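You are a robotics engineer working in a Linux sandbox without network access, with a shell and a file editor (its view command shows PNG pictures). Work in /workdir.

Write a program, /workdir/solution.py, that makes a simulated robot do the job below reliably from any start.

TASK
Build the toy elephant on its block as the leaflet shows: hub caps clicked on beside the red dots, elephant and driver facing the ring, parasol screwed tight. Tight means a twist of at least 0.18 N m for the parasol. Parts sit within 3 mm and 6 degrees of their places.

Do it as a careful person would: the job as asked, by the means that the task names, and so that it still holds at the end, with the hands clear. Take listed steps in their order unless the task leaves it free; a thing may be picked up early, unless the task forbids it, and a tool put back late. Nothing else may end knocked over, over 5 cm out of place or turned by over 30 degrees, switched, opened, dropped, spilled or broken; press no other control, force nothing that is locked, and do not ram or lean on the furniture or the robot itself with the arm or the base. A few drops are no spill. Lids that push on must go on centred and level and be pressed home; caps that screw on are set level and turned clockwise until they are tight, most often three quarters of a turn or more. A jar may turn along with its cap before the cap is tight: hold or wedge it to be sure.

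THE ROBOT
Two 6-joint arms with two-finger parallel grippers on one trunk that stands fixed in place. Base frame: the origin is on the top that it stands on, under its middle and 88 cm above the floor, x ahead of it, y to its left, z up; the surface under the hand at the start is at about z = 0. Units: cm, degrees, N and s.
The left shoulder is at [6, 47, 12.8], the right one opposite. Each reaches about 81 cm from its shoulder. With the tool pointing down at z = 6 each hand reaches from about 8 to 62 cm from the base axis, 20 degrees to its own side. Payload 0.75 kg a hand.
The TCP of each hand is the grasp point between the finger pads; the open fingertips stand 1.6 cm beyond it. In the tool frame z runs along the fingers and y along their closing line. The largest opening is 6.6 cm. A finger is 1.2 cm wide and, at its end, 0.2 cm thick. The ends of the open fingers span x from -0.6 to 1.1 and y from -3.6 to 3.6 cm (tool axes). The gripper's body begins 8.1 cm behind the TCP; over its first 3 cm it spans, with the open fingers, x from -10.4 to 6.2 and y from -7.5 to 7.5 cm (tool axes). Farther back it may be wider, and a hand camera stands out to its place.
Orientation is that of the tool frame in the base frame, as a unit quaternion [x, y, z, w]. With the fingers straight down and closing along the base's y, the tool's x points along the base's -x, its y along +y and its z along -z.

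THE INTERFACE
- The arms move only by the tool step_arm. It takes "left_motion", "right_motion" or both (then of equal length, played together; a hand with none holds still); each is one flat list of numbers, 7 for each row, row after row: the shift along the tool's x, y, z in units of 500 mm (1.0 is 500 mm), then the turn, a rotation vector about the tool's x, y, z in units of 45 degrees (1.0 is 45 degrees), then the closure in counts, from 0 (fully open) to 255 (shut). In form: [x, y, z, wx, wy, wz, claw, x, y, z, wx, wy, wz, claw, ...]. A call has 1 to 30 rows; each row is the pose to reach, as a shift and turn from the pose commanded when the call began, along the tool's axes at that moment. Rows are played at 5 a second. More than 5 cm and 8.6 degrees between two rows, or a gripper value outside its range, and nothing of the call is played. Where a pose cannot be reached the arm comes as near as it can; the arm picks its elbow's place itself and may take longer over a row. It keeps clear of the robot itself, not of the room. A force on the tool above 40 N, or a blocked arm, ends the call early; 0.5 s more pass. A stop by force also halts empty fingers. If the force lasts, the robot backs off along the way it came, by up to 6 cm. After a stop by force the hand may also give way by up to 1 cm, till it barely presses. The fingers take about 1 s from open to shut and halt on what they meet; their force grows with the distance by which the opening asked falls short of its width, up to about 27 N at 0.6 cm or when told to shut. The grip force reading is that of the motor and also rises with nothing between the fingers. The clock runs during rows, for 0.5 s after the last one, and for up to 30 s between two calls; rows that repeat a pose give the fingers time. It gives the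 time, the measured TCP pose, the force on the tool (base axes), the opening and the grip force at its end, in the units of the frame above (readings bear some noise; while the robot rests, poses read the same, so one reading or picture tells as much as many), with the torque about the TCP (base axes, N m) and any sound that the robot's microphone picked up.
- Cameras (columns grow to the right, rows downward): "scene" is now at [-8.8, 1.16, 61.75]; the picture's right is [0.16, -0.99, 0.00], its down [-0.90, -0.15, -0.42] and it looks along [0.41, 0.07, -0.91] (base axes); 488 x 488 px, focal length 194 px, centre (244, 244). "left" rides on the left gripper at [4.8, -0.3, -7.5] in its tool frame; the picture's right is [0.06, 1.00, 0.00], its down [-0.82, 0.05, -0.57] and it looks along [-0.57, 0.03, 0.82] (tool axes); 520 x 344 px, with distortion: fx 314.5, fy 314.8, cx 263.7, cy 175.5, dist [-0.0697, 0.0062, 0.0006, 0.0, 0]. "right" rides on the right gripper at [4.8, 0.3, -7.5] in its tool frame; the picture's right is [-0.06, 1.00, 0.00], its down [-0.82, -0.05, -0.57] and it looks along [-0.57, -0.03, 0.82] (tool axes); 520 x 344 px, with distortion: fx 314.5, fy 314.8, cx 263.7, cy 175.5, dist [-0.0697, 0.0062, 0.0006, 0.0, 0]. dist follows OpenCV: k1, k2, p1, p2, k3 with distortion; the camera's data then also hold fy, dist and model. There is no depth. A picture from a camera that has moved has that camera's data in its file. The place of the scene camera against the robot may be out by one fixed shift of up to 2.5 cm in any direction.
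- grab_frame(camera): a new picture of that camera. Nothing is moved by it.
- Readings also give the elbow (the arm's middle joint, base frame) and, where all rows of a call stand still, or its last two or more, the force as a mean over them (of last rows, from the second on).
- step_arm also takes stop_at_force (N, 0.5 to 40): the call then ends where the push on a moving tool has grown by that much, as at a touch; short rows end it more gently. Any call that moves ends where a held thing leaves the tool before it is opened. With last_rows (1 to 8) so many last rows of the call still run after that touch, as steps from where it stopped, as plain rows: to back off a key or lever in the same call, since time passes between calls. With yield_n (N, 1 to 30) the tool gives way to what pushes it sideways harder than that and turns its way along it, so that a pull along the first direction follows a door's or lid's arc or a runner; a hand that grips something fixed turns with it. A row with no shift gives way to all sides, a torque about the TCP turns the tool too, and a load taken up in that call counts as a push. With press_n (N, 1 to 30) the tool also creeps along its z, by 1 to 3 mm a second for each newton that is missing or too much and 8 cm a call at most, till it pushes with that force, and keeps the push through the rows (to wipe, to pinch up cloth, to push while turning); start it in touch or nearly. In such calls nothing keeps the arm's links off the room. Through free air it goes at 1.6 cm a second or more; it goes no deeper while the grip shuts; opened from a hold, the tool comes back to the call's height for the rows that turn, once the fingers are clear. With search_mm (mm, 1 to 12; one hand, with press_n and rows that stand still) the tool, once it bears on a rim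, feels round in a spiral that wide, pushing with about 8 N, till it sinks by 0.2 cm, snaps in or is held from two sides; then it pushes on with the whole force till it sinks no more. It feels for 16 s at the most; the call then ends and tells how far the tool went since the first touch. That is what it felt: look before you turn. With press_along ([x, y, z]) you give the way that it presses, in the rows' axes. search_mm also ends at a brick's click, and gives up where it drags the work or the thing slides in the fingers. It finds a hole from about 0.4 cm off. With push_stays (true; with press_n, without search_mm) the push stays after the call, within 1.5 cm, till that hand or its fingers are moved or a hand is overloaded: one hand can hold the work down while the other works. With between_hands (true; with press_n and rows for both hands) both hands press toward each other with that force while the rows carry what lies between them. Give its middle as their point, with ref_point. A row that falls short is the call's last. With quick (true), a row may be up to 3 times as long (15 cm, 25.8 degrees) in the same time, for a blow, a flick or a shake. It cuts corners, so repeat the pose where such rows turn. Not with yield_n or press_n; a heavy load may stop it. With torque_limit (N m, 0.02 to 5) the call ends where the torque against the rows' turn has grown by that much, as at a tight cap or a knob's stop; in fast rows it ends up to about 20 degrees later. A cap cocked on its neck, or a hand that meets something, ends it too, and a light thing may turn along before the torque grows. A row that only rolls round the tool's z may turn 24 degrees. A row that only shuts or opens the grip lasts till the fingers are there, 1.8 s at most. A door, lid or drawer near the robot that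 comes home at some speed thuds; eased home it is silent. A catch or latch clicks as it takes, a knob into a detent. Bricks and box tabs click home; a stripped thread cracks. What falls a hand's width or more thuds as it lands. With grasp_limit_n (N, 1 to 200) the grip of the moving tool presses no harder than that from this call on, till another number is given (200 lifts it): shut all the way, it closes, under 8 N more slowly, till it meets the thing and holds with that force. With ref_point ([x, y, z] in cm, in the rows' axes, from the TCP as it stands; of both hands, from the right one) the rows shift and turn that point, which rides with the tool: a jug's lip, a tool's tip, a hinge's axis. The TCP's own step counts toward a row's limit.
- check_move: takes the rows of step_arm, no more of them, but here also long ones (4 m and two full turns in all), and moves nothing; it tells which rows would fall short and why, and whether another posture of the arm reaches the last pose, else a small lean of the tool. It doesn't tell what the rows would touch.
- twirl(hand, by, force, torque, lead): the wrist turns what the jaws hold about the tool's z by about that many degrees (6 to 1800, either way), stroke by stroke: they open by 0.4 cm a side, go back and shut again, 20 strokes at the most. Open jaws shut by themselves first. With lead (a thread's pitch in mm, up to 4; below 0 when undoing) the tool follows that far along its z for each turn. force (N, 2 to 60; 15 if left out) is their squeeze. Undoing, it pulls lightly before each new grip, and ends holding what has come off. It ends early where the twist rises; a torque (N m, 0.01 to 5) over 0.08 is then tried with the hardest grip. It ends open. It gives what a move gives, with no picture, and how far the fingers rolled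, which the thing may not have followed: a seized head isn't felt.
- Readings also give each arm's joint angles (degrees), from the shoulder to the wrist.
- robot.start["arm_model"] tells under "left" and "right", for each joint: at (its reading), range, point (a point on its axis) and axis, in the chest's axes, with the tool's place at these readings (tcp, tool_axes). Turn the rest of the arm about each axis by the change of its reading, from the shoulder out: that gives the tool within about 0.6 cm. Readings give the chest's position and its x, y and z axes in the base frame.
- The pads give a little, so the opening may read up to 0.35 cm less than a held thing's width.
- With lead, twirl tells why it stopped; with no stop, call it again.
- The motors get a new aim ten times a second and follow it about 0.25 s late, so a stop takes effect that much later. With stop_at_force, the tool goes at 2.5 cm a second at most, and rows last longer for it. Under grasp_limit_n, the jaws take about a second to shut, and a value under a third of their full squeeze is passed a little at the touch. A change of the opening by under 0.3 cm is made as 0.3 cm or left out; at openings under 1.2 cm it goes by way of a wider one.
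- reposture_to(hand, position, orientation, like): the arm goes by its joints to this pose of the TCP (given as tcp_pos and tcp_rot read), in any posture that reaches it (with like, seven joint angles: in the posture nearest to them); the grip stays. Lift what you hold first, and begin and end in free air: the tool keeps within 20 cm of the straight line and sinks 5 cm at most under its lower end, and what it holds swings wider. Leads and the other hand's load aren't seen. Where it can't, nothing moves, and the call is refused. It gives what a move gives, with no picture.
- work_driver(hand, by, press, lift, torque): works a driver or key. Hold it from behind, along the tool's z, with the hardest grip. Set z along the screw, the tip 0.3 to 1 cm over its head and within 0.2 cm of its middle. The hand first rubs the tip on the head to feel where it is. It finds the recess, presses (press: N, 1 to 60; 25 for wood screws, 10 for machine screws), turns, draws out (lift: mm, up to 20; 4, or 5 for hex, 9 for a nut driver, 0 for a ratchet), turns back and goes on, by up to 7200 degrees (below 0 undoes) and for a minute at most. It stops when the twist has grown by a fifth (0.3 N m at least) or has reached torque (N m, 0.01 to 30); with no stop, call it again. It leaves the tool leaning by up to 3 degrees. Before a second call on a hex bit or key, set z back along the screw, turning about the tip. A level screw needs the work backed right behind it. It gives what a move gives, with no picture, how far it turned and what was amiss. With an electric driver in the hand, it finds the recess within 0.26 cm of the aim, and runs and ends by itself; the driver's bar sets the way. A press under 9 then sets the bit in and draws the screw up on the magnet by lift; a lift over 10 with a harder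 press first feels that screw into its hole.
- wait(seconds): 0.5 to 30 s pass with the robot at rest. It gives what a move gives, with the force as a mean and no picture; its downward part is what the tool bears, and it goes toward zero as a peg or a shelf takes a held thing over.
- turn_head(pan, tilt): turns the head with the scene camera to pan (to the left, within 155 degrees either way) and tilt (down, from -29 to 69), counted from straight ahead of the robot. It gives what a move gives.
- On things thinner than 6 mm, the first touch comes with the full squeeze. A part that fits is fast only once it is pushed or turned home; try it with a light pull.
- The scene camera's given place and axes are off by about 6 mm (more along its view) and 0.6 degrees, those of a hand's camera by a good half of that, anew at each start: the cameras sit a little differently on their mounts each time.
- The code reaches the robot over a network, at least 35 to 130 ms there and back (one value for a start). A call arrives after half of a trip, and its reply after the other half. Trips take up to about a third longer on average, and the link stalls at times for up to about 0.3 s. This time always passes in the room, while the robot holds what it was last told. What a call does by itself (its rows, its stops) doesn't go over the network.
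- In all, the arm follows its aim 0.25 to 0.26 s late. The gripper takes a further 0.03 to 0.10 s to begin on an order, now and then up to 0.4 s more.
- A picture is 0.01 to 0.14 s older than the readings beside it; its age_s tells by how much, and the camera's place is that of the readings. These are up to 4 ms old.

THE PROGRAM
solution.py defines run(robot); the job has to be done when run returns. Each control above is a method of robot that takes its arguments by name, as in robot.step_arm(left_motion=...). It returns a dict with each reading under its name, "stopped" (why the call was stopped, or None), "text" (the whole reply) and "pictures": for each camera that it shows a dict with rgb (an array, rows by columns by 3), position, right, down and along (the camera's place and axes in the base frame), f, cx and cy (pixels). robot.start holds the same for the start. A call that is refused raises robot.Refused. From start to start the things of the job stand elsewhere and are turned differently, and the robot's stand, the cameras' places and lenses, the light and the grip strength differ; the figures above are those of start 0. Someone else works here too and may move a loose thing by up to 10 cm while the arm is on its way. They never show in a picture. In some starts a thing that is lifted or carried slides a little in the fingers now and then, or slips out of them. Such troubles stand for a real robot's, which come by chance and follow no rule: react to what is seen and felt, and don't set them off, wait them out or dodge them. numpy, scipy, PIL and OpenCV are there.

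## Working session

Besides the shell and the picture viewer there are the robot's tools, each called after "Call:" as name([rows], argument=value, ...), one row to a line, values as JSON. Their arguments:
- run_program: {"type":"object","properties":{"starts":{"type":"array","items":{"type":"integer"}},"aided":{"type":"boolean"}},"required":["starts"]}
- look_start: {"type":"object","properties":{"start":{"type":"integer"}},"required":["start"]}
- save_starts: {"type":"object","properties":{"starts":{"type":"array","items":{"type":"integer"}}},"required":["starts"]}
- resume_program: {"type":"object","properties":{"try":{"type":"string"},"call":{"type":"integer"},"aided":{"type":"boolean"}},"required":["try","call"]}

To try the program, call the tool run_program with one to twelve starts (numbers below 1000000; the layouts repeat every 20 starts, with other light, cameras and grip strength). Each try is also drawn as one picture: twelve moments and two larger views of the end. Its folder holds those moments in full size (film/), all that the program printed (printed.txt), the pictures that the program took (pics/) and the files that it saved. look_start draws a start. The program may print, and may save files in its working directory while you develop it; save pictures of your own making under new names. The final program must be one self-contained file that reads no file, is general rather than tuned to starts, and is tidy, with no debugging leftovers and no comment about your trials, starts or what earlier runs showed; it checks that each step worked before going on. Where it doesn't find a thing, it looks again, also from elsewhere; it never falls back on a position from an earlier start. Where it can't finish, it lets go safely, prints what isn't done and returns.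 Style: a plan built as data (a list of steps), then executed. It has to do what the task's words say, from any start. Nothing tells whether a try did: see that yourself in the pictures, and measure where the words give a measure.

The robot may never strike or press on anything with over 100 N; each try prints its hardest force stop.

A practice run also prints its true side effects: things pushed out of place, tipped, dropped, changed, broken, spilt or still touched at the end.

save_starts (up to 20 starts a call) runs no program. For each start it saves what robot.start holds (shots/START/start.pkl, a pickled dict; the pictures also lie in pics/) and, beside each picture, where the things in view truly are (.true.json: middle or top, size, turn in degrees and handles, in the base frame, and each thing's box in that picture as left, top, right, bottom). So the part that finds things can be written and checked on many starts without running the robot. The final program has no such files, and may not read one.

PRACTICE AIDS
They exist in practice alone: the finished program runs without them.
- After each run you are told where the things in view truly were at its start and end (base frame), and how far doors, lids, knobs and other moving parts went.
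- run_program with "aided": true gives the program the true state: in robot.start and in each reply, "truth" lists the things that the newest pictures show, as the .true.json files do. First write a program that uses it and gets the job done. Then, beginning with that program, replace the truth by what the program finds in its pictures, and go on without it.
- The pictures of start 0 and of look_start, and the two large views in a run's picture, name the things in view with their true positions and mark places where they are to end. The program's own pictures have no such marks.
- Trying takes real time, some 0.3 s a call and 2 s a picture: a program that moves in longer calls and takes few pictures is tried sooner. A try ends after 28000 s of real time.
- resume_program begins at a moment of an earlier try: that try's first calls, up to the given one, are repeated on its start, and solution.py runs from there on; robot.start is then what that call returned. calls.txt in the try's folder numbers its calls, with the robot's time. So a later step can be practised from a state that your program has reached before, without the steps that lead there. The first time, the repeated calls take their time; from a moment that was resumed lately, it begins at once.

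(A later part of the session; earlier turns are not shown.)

```bash
cd /workdir; sed -n 50,80p runs/058_start144/log.txt | cut -c1-330; echo; sed -n 424,445p runs/058_start149/log.txt | cut -c1-330; ls runs/058_start144/looks | head -40 | tr '\n' ' '; echo; ls runs/058_start149/looks | tr '\n' ' '
```

```text
[35 87]     tip left 9.10 aside [-0.51 -0.    1.27] rot [ 0.25  0.74 -0.21]
[36 91] move left rows/pace 0.3 err [-0.01  0.12  0.01] at [31.76 11.41  5.27] F [ 2.  -4.2 -2. ] op 4.68
[37 91] look left front_axle:0.64/511 cart:0.52/210 block:0.41/154 saddle:0.84/27 driver:0.00/0? rack:0.76/33 cpu 1.4
[37 91]     tip left 9.41 aside [-0.04 -0.   -0.07] rot [0.2  0.32 0.09]
[38 95] move left rows/pace 0.15 err [-0.    0.01 -0.09] at [31.69 10.79  5.21] F [ 0.5  2.4 -2.7] op 4.68
[39 97] move left rows/pace 0.15 err [0.09 0.02 0.01] at [31.78 10.8   5.31] F [ 1.6 -2.1 -0.1] op 4.68
[40 99] move left rows/pace 0.15 err [-0.03 -0.01 -0.01] at [31.66 10.77  5.28] F [ 1.7 -2.4 -1.7] op 4.68
[41 99] look left front_axle:0.64/512 cart:0.57/212 block:0.40/150 saddle:0.85/19? driver:0.00/0? rack:0.82/39 cpu 1.3
[41 99]     tip left 8.68 aside [-0.03 -0.   -0.03] rot [-0.22  0.21  0.35]
[42 102] move left rows/pace 0.12 err [ 0.13  0.15 -0.1 ] at [31.83 10.01  5.2 ] F [-4.7 13.1  0.3] op 4.68
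[43 102] look left front_axle:0.62/496 cart:0.66/206 block:0.43/149 saddle:0.84/20? driver:0.00/0? rack:0.80/41 cpu 1.2
[43 102]     tip left 7.94 aside [-0.02 -0.   -0.11] rot [-0.63  0.18 -0.49]
[44 107] REPLY step_arm stopped in row 15 (left hand): the force on the tool passed its limit at 40 N (the readings are from after the stop); the commanded pose is now the measured one {'stopped in row 15 (left hand)': 'the force on the tool passed its limit at 40 N (the readings are from after the stop); the commanded pose is n
[46 109] move left rows/pace 0.12 err [ 0.26  1.62 -0.39] at [32.07  7.21  4.94] F [-0.9 -0.2  0.8] op 4.68
[47 109] look left cart:0.62/213 front_axle:0.55/457 block:0.58/123 saddle:0.44/45 holder:0.79/52 driver:0.00/2? cpu 1.5
[47 109]     tip left 5.01 aside [0.02 0.   0.06] rot [-3.98 -0.26 -1.67]
[48 112] REPLY step_arm stopped in row 8 (left hand): the force on the tool passed its limit at 40 N (the readings are from after the stop); the commanded pose is now the measured one {'stopped in row 8 (left hand)': 'the force on the tool passed its limit at 40 N (the readings are from after the stop); the commanded pose is now
[50 114] move left rows/pace 0.12 err [ 0.38  4.55 -0.71] at [32.24  6.78  4.52] F [-1.8  2.5 -2. ] op 4.68
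[51 114] look left cart:0.51/204 front_axle:0.53/448 block:0.48/133 saddle:0.39/44 driver:0.00/9? holder:0.60/15? cpu 1.6
[51 114]     tip left 4.96 aside [-0.03  0.    0.27] rot [-6.27  1.03 -2.23]
[53 118] grip left 6.60 -> 6.58 0.1
[54 121] move left rows/pace 0.25 err [ 0.03 -0.08  0.14] at [30.24  6.89  8.23] F [ 3.8 -9.3  0.9] op 6.58
[55 121] look left cart:0.71/316 front_axle:0.60/334 block:0.61/192 saddle:0.68/59 rack:0.68/171 holder:0.80/89 driver:0.73/29 front_wheel:0.59/55 cpu 0.4
[55 121]     tip left 5.19 aside [ 0.21  0.   -0.03] rot [-2.67  0.78  1.  ]
[56 126] move left rows/pace 1.0 err [-0.09  0.01  0.03] at [23.41  4.85 13.24] F [ 0.1  2.5 -2.6] op 6.58
[57 126] look left cart:0.66/303 rest:0.58/383 front_axle:0.68/170 elephant:0.74/156 block:0.68/124 saddle:0.74/235 rack:0.62/98 holder:0.00/2? front_wheel:0.56/20? driver:0.65/67 rear_axle:0.73/25 cpu 0.3
[57 126]     tip left 5.29 aside [0.19 0.01 0.09] rot [-3.16 -0.27  0.89]
[57 126] INSPECT front axle True [5.29 0.4  3.29]
[57 126] TROUBLE the front axle does not sit in its place
[57 126] STATE 1
[58 131] move left rows/pace 1.0 err [0.07 0.06 0.09] at [27.63 46.9  30.15] F [ 1.  -2.5  0.1] op 6.58

[293 597] STEP elephant
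[293 597] PICK elephant right cost 1.9 lean 40 z [ 0.01  0.65 -0.76]
[294 604] move right rows/pace 1.0 err [-0.15  0.15 -0.36] at [29.69 15.61  9.02] F [-3.9 -7.5 -3.6] op 6.60
[295 604] look right elephant:0.65/408 rest:0.78/77 saddle:0.62/246 cpu 0.2
[296 607] move right rows/pace 0.3 err [ 0.08 -0.03  0.08] at [29.9  16.61  8.11] F [-2.7 -5.8 -2.5] op 6.60
[297 607] look right elephant:0.63/419 saddle:0.60/268 rest:0.77/56 cpu 0.2
[298 608] grip right 6.60 -> 6.6 0.0
[299 611] move right rows/pace 0.2 err [-0.19  0.05 -0.04] at [29.64 18.11  6.33] F [-0.5  1.5 -1.3] op 6.60
[300 611] look right elephant:0.58/408 saddle:0.66/303 cpu 0.2
[301 613] grip right 0.00 -> 4.91 28.7
[302 616] move right rows/pace 0.25 err [-0.03 -0.17 -1.11] at [29.73 17.88  9.2 ] F [ -5.7 -12.   -8.4] op 4.91
[303 616] look right elephant:0.53/413 saddle:0.70/227 rest:0.74/106 cpu 1.4
[304 619] REPLY step_arm stopped in row 6 (right hand): the force on the tool passed its limit at 40 N (the readings are from after the stop); the commanded pose is now the measured one {'stopped in row 6 (right hand)': 'the force on the tool passed its limit at 40 N (the readings are from after the stop); the commanded pose is 
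[306 621] move right rows/pace 0.75 err [ 6.46 22.25 -6.88] at [29.27 15.19  6.88] F [ 6.  13.5 -2.2] op 4.91
[306 621] TROUBLE the right hand was stopped on its way
[306 621] STATE 7
[306 621] PUT elephant [30.   18.65  0.5 ] [0. 0. 1.]
[307 624] move right rows/pace 0.75 err [-0.13 -0.1  -0.37] at [29.88 18.18  8.92] F [-0.2 -0.5 -5.4] op 4.91
[308 624] look right elephant:0.55/412 saddle:0.71/243 rest:0.78/81 cpu 1.0
[309 627] move right rows/pace 0.3 err [-0.06 -0.14 -0.48] at [29.95 18.14  6.41] F [ 0.3  1.7 -5.5] op 4.91
[310 629] move right rows/pace 0.3 err [-0.03 -0.14 -0.39] at [29.98 18.14  6.5 ] F [ 5.3 12.6 -2.8] op 4.91
[311 631] move right rows/pace 0.3 err [0.02 0.02 0.16] at [30.03 18.3   7.04] F [ 7.  15.2 -1.2] op 4.91
10.pkl 102.pkl 104.pkl 112.pkl 114.pkl 116.pkl 120.pkl 124.pkl 126.pkl 128.pkl 131.pkl 133.pkl 137.pkl 139.pkl 14.pkl 141.pkl 143.pkl 145.pkl 147.pkl 149.pkl 14_seat.pkl 15.pkl 151.pkl 153.pkl 158.pkl 163.pkl 165.pkl 167.pkl 169.pkl 171.pkl 173.pkl 175.pkl 177.pkl 179.pkl 181.pkl 183.pkl 185.pkl 187.pkl 189.pkl 18_seat.pkl 
101.pkl 104.pkl 107.pkl 109.pkl 11.pkl 112.pkl 119.pkl 121.pkl 126.pkl 128.pkl 130.pkl 137.pkl 138.pkl 14.pkl 145.pkl 147.pkl 150.pkl 153.pkl 155.pkl 157.pkl 159.pkl 166.pkl 168.pkl 17.pkl 170.pkl 172.pkl 174.pkl 181.pkl 182.pkl 187.pkl 189.pkl 19.pkl 192.pkl 196.pkl 198.pkl 200.pkl 202.pkl 208.pkl 210.pkl 212.pkl 214.pkl 216.pkl 218.pkl 22.pkl 220.pkl 223.pkl 226.pkl 234.pkl 235.pkl 242.pkl 244.pkl 247.pkl 25.pkl 250.pkl 252.pkl 254.pkl 256.pkl 261.pkl 263.pkl 268.pkl 27.pkl 270.pkl 272.pkl 275.pkl 278.pkl 281.pkl 288.pkl 289.pkl 29.pkl 295.pkl 297.pkl 300.pkl 303.pkl 308.pkl 31.pkl 316.pkl 320.pkl 322.pkl 325.pkl 33.pkl 330.pkl 332.pkl 334.pkl 337.pkl 339.pkl 341.pkl 345.pkl 35.pkl 351.pkl 353.pkl 356.pkl 361.pkl 363.pkl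 366.pkl 37.pkl 371.pkl 373.pkl 377.pkl 378.pkl 380.pkl 381.pkl 383.pkl 384.pkl 388.pkl 396.pkl 398.pkl 401.pkl 406.pkl 408.pkl 41.pkl 410.pkl 415.pkl 417.pkl 423.pkl 424.pkl 426.pkl 427.pkl 429.pkl 430.pkl 432.pkl 433.pkl 437.pkl 442.pkl 444.pkl 446.pkl 449.pkl 452.pkl 455.pkl 457.pkl 46.pkl 461.pkl 463.pkl 465.pkl 469.pkl 473.pkl 475.pkl 478.pkl 48.pkl 482.pkl 485.pkl 488.pkl 493.pkl 495.pkl 497.pkl 4_block.pkl 4_driver.pkl 4_elephant.pkl 4_holder.pkl 4_leaflet.pkl 4_parasol.pkl 4_rack.pkl 4_rest.pkl 4_saddle.pkl 4_seat.pkl 501.pkl 503.pkl 505.pkl 508.pkl 51.pkl 519.pkl 528.pkl 537.pkl 54.pkl 546.pkl 555.pkl 564.pkl 57.pkl 573.pkl 583.pkl 593.pkl 6.pkl 602.pkl 612.pkl 621.pkl 63.pkl 630.pkl 639.pkl 649.pkl 65.pkl 663.pkl 668.pkl 67.pkl 670.pkl 672.pkl 674.pkl 676.pkl 678.pkl 680.pkl 70.pkl 74.pkl 76.pkl 79.pkl 8.pkl 82.pkl 84.pkl 86.pkl 88.pkl 92.pkl 96.pkl 98.pkl 
```

```bash
cd /workdir; cat src/j_handling.py; cat dev/replay.py
```

```text
# ---------------------------------------------------------------- taking things up and putting them down

SLIDE = spread_of(0.3, 6)
CREEP = spread_of(0.015, 0.15)
LIFT = 4 * Z
Stop = namedtuple("Stop", "pose costs extra")
Relay = namedtuple("Relay", "cost hold pose")


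def lane_solids():
    """The space beside the cart through which the axles, wheels and caps come."""
    return [box((-8.5, -11, -3.6), (8.5, 16, 0))]


class Handler:
    """Moves things about on the table."""

    def __init__(self, robot):
        self.scene = Scene()
        self.hands = [Hand(robot, self.scene, side) for side in SIDES]
        self.eyes = Eyes(robot, self.scene)

    def costs_at(self, thing, pose, way=LIFT, gap=PICK_GAP, but=()):
        return {hand: grip_costs(hand, thing, pose, way, gap, but) for hand in self.hands}

    def pick_cost(self, thing, pose):
        return best_hold(thing, self.costs_at(thing, pose)).cost

    def see(self, hand, thing):
        """Makes sure by a look that a thing still lies where it did."""
        slacks = {thing: spread_of(0.4, 5)}
        if thing.parent and thing.parent.name in FIXTURES:
            slacks[thing.parent] = spread_of((0.4, 0.4, 0.02), (0.1, 0.1, 3))
        if self.eyes.look(hand, slacks).get(thing) is False:
            raise Trouble(f"the {thing.name} is not where it was")

    def watch(self, hand, observer=None):
        """Measures the held thing and all round it."""
        thing = hand.held
        if not hand.holds():
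            raise Trouble(f"the {thing.name} has left the fingers")
        pads = apply(inv(thing.local), (0.3, 0, 1))
        slip = spread_about(pads, spread_of((0.4, 0.15, 0.4), (5, 14, 5), thing.local[:3, :3].T))
        self.scene.loosen(thing, spread_about(pads, CREEP))
        if self.eyes.look(hand, {thing: slip}).get(thing) is False:
            self.eyes.look(hand, {thing: 4 * slip})
        if observer:
            self.eyes.look(observer, {thing: slip})
        thing.last_seen = thing.pose

    def approach(self, thing, hold):
        """Brings the open fingers round a thing."""
        hand, grip = hold.hand, hold.grip
        if hold.cost == np.inf:
            raise Trouble(f"no hand finds a grip on the {thing.name}")

        def tool(back=0.0):
            return thing.pose @ hold.turned @ grip.pose @ shift(0, 0, -back)

        hand.other.park()
        opening = hand.widest_opening(tool(2.2), grip.width, PICK_GAP, [thing])
        hand.travel_to(hand.joints_to(tool(STAND_OFF)), opening=opening)
        self.see(hand, thing)
        hand.settle(tool(2.2), within=0.3)
        self.see(hand, thing)
        hand.grip(hand.widest_opening(tool(), grip.width, PICK_GAP, [thing]))
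        hand.settle(tool(), within=0.2, pace=0.2)
        self.see(hand, thing)
        hand.settle(tool(), within=0.13, pace=0.2)

    def grasp(self, thing, hold):
        scene, hand, grip = self.scene, hold.hand, hold.grip
        self.approach(thing, hold)
        hand.grip(0)
        if abs(hand.opening - grip.width) > 0.45:
            raise Trouble(f"the fingers missed the {thing.name}")
        scene.attach(thing, hand.tool)
        hand.held, hand.width, thing.last_seen = thing, hand.opening, thing.pose
        middle, across = apply(hold.turned, grip.middle), thing.local[1, :3]
        scene.loosen(thing, spread_about(middle, spread_of(0.1, 2.5)))
        scene.constrain(hand.tool, thing, np.r_[across, np.radians(np.cross(middle, across))],
                        -apply(thing.local, middle)[1], 0.05)
        return hand

    def pick(self, thing, hold):
        hand = self.grasp(thing, hold)
        hand.back_off(shift(LIFT) @ hand.tool.pose)
        self.watch(hand)
        return hand

    def let_go(self, hand, base=None):
        """Opens the fingers and backs off; from then on the thing rides on this base."""
        hand.relax()
        opening = hand.widest_opening(hand.tool.pose, hand.opening, 0.4, [])
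        self.scene.attach(hand.held, base)
        hand.held = None
        hand.grip(opening)
        hand.back_off(hand.tool.pose @ shift(0, 0, -STAND_OFF))

    def best_turn(self, hand, pose, way):
        """Of the held thing's look-alike turns, the one with which it best comes to a pose."""
        thing = hand.held
        costs = hold_costs(hand, pose @ look_alikes(thing) @ inv(thing.local), hand.opening, way, [], least=-0.05)
        if costs.min() == np.inf:
            raise Trouble(f"the {hand.side} hand cannot bring the {thing.name} there in this grip")
        return look_alikes(thing)[costs.argmin()]

    def put_down(self, hand, pose):
        thing = hand.held
        pose = pose @ self.best_turn(hand, pose, LIFT)
        hand.travel_to(hand.joints_to(shift(0, 0, 3) @ pose @ inv(thing.local)))
        self.watch(hand)
        hand.settle(shift(0, 0, 0.6) @ pose @ inv(thing.local), within=0.2)
        hand.glide(shift(0, 0, -0.15) @ pose @ inv(thing.local), 0.1, free=False)
        self.let_go(hand)
        pose = shift(0, 0, -apply(thing.pose, thing.shape.vertices)[:, 2].min()) @ thing.pose
        self.scene.reset(thing, None, pose, thing.on_table(pose, 0.5, 6) + spread_of(0.05, 2))
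        self.see(hand, thing)

    def free_poses(self, thing, up):
        """Poses for a thing on the table, out of the way and with room round them, the most promising first."""
        spins = thing.kind.spins if abs(up[2]) == 1 else 1
        yaws = np.arange(0, 360 / spins, 30) if spins else [0]
        places = np.array(list(product(np.arange(6, 50, 3.0), np.arange(-39, 40, 3.0), [0])))
        bodies = self.scene.obstacles(self.scene.family(thing)) + [(shape_of(lane_solids), self.scene["cart"].pose)]
        field = room_among(bodies, places + 2 * Z, 0, 20)
        field[apply(inv(self.scene["leaflet"].pose), places)[:, 0] > -10] = 0
        reaches = np.array([norm(places - shoulder * (1, 1, 0), axis=1) for shoulder in SHOULDER.values()])
        worth = np.minimum(field - thing.shape.radius, 5) - 0.4 * np.maximum(reaches - 50, 0).max(0) \
            - 0.5 * np.maximum(28 - reaches, 0).max(0)
        taken, balls = [], shape_balls(thing.shape)
        for room, k in product((1.8, 1.0), np.argsort(-worth)):
            if field[k] > 3 and all(norm(places[k] - place) > 6 for place in taken):
                poses = [shift(places[k]) @ rz(yaw) @ thing.resting(up) for yaw in yaws]
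                poses = [pose for pose in poses if room_among(bodies, apply(pose, balls[:, :3]), 0, 3).min() > room]
                if poses:
                    taken.append(places[k])
                    yield poses

    def set_aside(self, hand):
        """Puts the held thing down at the first free place to which the hand can bring it."""
        thing = hand.held
        for up, drop in product([*thing.kind.ups, thing.pose[2, :3]], (0, 0.4, 1.0)):
            for pose in chain(*islice(self.free_poses(thing, up), 8)):
                tools = shift(0, 0, drop) @ pose @ look_alikes(thing) @ inv(thing.local)
                if hold_costs(hand, tools, hand.opening + PICK_GAP, LIFT, []).min() < 12:
                    return self.put_down(hand, shift(0, 0, drop) @ pose)
        raise Trouble(f"there is no place to put the {thing.name} down")

    def plan_relay(self, thing, pick_costs, place_costs):
        """Where to put a thing down so that it can be taken anew, for its place or for further stops on its way."""
        stops, best = [], Relay(np.inf, None, None)

        def onward(stop):
            return stop.extra + best_hold(thing, stop.costs, place_costs).cost

        def by_way_of(stop):
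            hold = best_hold(thing, pick_costs, stop.costs)
            return Relay(hold.cost + onward(stop), hold, stop.pose)

        for rank, up in enumerate(thing.kind.ups):
            for count, poses in enumerate(islice(self.free_poses(thing, up), 5 if rank else 14)):
                stops += [Stop(pose, self.costs_at(thing, pose), 2 * rank) for pose in poses]
                best = min(best, *map(by_way_of, stops[-len(poses):]), key=attrgetter("cost"))
                if best.cost < 2 + count + 2 * rank:
                    return best
        for _ in range(2):
            if stops and best.cost == np.inf:
                place_costs = {hand: np.hstack([stop.costs[hand] + onward(stop) for stop in stops])
                               for hand in self.hands}
                best = min(map(by_way_of, stops), key=attrgetter("cost"))
        return best

    def relay(self, thing, place_costs, unless=np.inf):
        """Puts a thing down where it can be taken in a better grip, unless that costs too much; tells if it did."""
        cost, hold, pose = self.plan_relay(thing, self.costs_at(thing, thing.pose), place_costs)
        if cost < unless:
            self.put_down(self.pick(thing, hold), pose)
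        return cost < unless

    def plan_rakes(self, thing):
        """Ways to push a thing along the table with shut fingertips, as (cost, hand, tool's first pose, stroke)."""
        others, own = self.scene.obstacles([thing]), apply(thing.pose, shape_balls(thing.shape)[:, :3])
        turns = np.array([rz(aside) @ ry(lean) @ DOWN @ rz(spin) @ shift(-0.35, 0, -1.6) for aside, lean, spin
                          in product(range(0, 360, 30), range(5, 51, 15), range(0, 360, 45))])
        for way in np.c_[circle(16), np.zeros(16)]:
            rooms = [room_among(others, own + way * length, 0, 5).min() for length in range(5)]
            if min(rooms) > min(rooms[0], 0.4) - 0.1:
                offs = own - thing.middle
                behind = (offs[abs(offs @ np.cross(Z, way)) < 0.8] @ way).min() - 1.0
                tools, stroke = shift(*(thing.middle + way * behind)[:2], 0.5) @ turns, 4.7 * way
                outcome = min(self.pick_cost(thing, shift(4 * way) @ thing.pose), 15) - rooms[-1]
                for hand in self.hands:
                    costs = hold_costs(hand, tools, 0, 0 * way, [])
                    costs += hold_costs(hand, shift(stroke) @ tools, 0, -stroke, [thing])
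                    yield costs.min() / 2 + outcome, hand, tools[costs.argmin()], stroke

    def rake_out(self, thing):
        """Pushes a loose thing that no grip gets at into the open."""
        for _ in range(3):
            if thing.parent or self.pick_cost(thing, thing.pose) < np.inf:
                return
            cost, hand, tool, stroke = min(self.plan_rakes(thing), key=itemgetter(0), default=[np.inf] * 4)
            if cost == np.inf:
                return
            tool = inv(thing.pose) @ tool
            hand.other.park()
            hand.grip(0)
            hand.travel_to(hand.joints_to(thing.pose @ tool @ shift(0, 0, -STAND_OFF)))
            self.eyes.look(hand)
            hand.settle(thing.pose @ tool, within=0.2, pace=0.2)
            hand.glide(shift(stroke) @ thing.pose @ tool, 0.15)
            hand.back_off(shift(-0.15 * stroke) @ hand.tool.pose @ shift(0, 0, -STAND_OFF))
            thing.local = shift(0.7 * stroke) @ thing.pose
            self.eyes.hunt(thing)

    def slide_aside(self, fixture, middles, radii):
        """Slides a fixture just clear of these balls, and never far from where it was found; tells if it could."""
        family = self.scene.family(fixture)
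        others = self.scene.obstacles(family)
        own = np.vstack([apply(member.pose, shape_balls(member.shape)[:, :3]) for member in family])
        for length, way in product((1.5, 2.2, 2.9, 3.6, 4.2), np.c_[circle(16), np.zeros(16)]):
            move = shift(length * way - fixture.slid)
            if room_among([(member.shape, move @ member.pose) for member in family], middles, radii, 1).min() > 0.7 \
                    and room_among(others, apply(move, own), 0, 1).min() > 0.7:
                hold = best_hold(fixture, self.costs_at(fixture, fixture.pose, move[:3, 3], but=family))
                if hold.cost < np.inf:
                    hand, fixture.slid = self.grasp(fixture, hold), length * way
                    hand.glide(move @ hand.tool.pose, 0.15, free=False)
                    self.let_go(hand)
                    self.scene.loosen(fixture, spread_of((0.2, 0.2, 0.1), (1, 1, 2)))
                    self.see(hand, fixture)
                    return True
        return False


"""offline copies of saved states"""
import sys; sys.path.insert(0,'/workdir/dev')
from lib import *
_h=open('/workdir/dev/hooks.py').read()
exec(_h[_h.index('def freeze'):_h.index('def wrap_method')])
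class Fake:
    def __init__(s): s.start=pickle.load(open('/workdir/shots/0/start.pkl','rb'))
def world():
    r=Fake(); sc=Scene(); L,R=(Hand(r,sc,s) for s in SIDES); eyes=Eyes(r,sc)
    return sc,L,R,eyes
def load(path,which='before'):
    d=pickle.load(open(path,'rb')); sc,L,R,eyes=world()
    st=d[which]; thaw(sc,pickle.loads(st) if isinstance(st,bytes) else st)
    cam=eyes.head if d['side']=='scene' else sc.hands[d['side']].camera
    p=Picture(d['frame']); p.table_tint=cam.table_tint if cam.table_tint is not None else p.measure_table()
    if d['side']!='scene' and which=='before': sc.hands[d['side']].take_pose(p.read_pose@inv(cam.mount))
    return sc,L,R,eyes,cam,p,d
def builder(path):
    sc,L,R,eyes=world(); st=pickle.load(open(path,'rb')); thaw(sc,st['scene'])
    b=Builder.__new__(Builder); b.scene,b.hands,b.eyes=sc,[L,R],eyes; b.steps={s.part:s for s in PLAN}; b.done=set(st.get('done',()))
    return b
def why(h,j,opening,but):
    m,r=h.balls(np.atleast_2d(j),opening,None); out={'table':m[0,:,2]-r}
    out['mast']=room_among([(shape_of(mast_solids),np.eye(4))],m,r,3)[0]
    for t in h.scene.things.values():
        if t.found and t not in but: out[t.name]=room_among([(t.shape,t.pose)],m,r,3)[0]
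    n=min(out,key=lambda k:out[k].min()); k=out[n].argmin()
    return '%s %.2f ball %s r%.1f'%(n,out[n][k],apply(inv(h.pose_at(j)),m[0,k]).round(1),r[k])
```

```bash
cd /workdir; python3 dev/show.py 058_start149 297,300,303,308 none 2; cp /tmp/a.png /tmp/a149.png; ls runs/058_start144/looks | grep -E '^(4|5)[0-9]\.pkl' | tr '\n' ' '; python3 dev/show.py 058_start144 43,47,51,55 - 2; cp /tmp/a.png /tmp/a144.png; grep -n "^30[1-9]\|^31[0-3]" runs/058_start149/calls.txt | cut -c1-200 | head
```

```text
41.pkl 43.pkl 47.pkl 51.pkl 55.pkl 57.pkl 301:301 612.7 s step_arm
302:302 615.7 s step_arm
303:303 615.8 s grab_frame
304:304 619.0 s step_arm
305:305 619.9 s reposture_to
306:306 620.7 s reposture_to
307:307 623.5 s step_arm
308:308 623.7 s grab_frame
309:309 627.1 s step_arm
310:310 629.2 s step_arm
```

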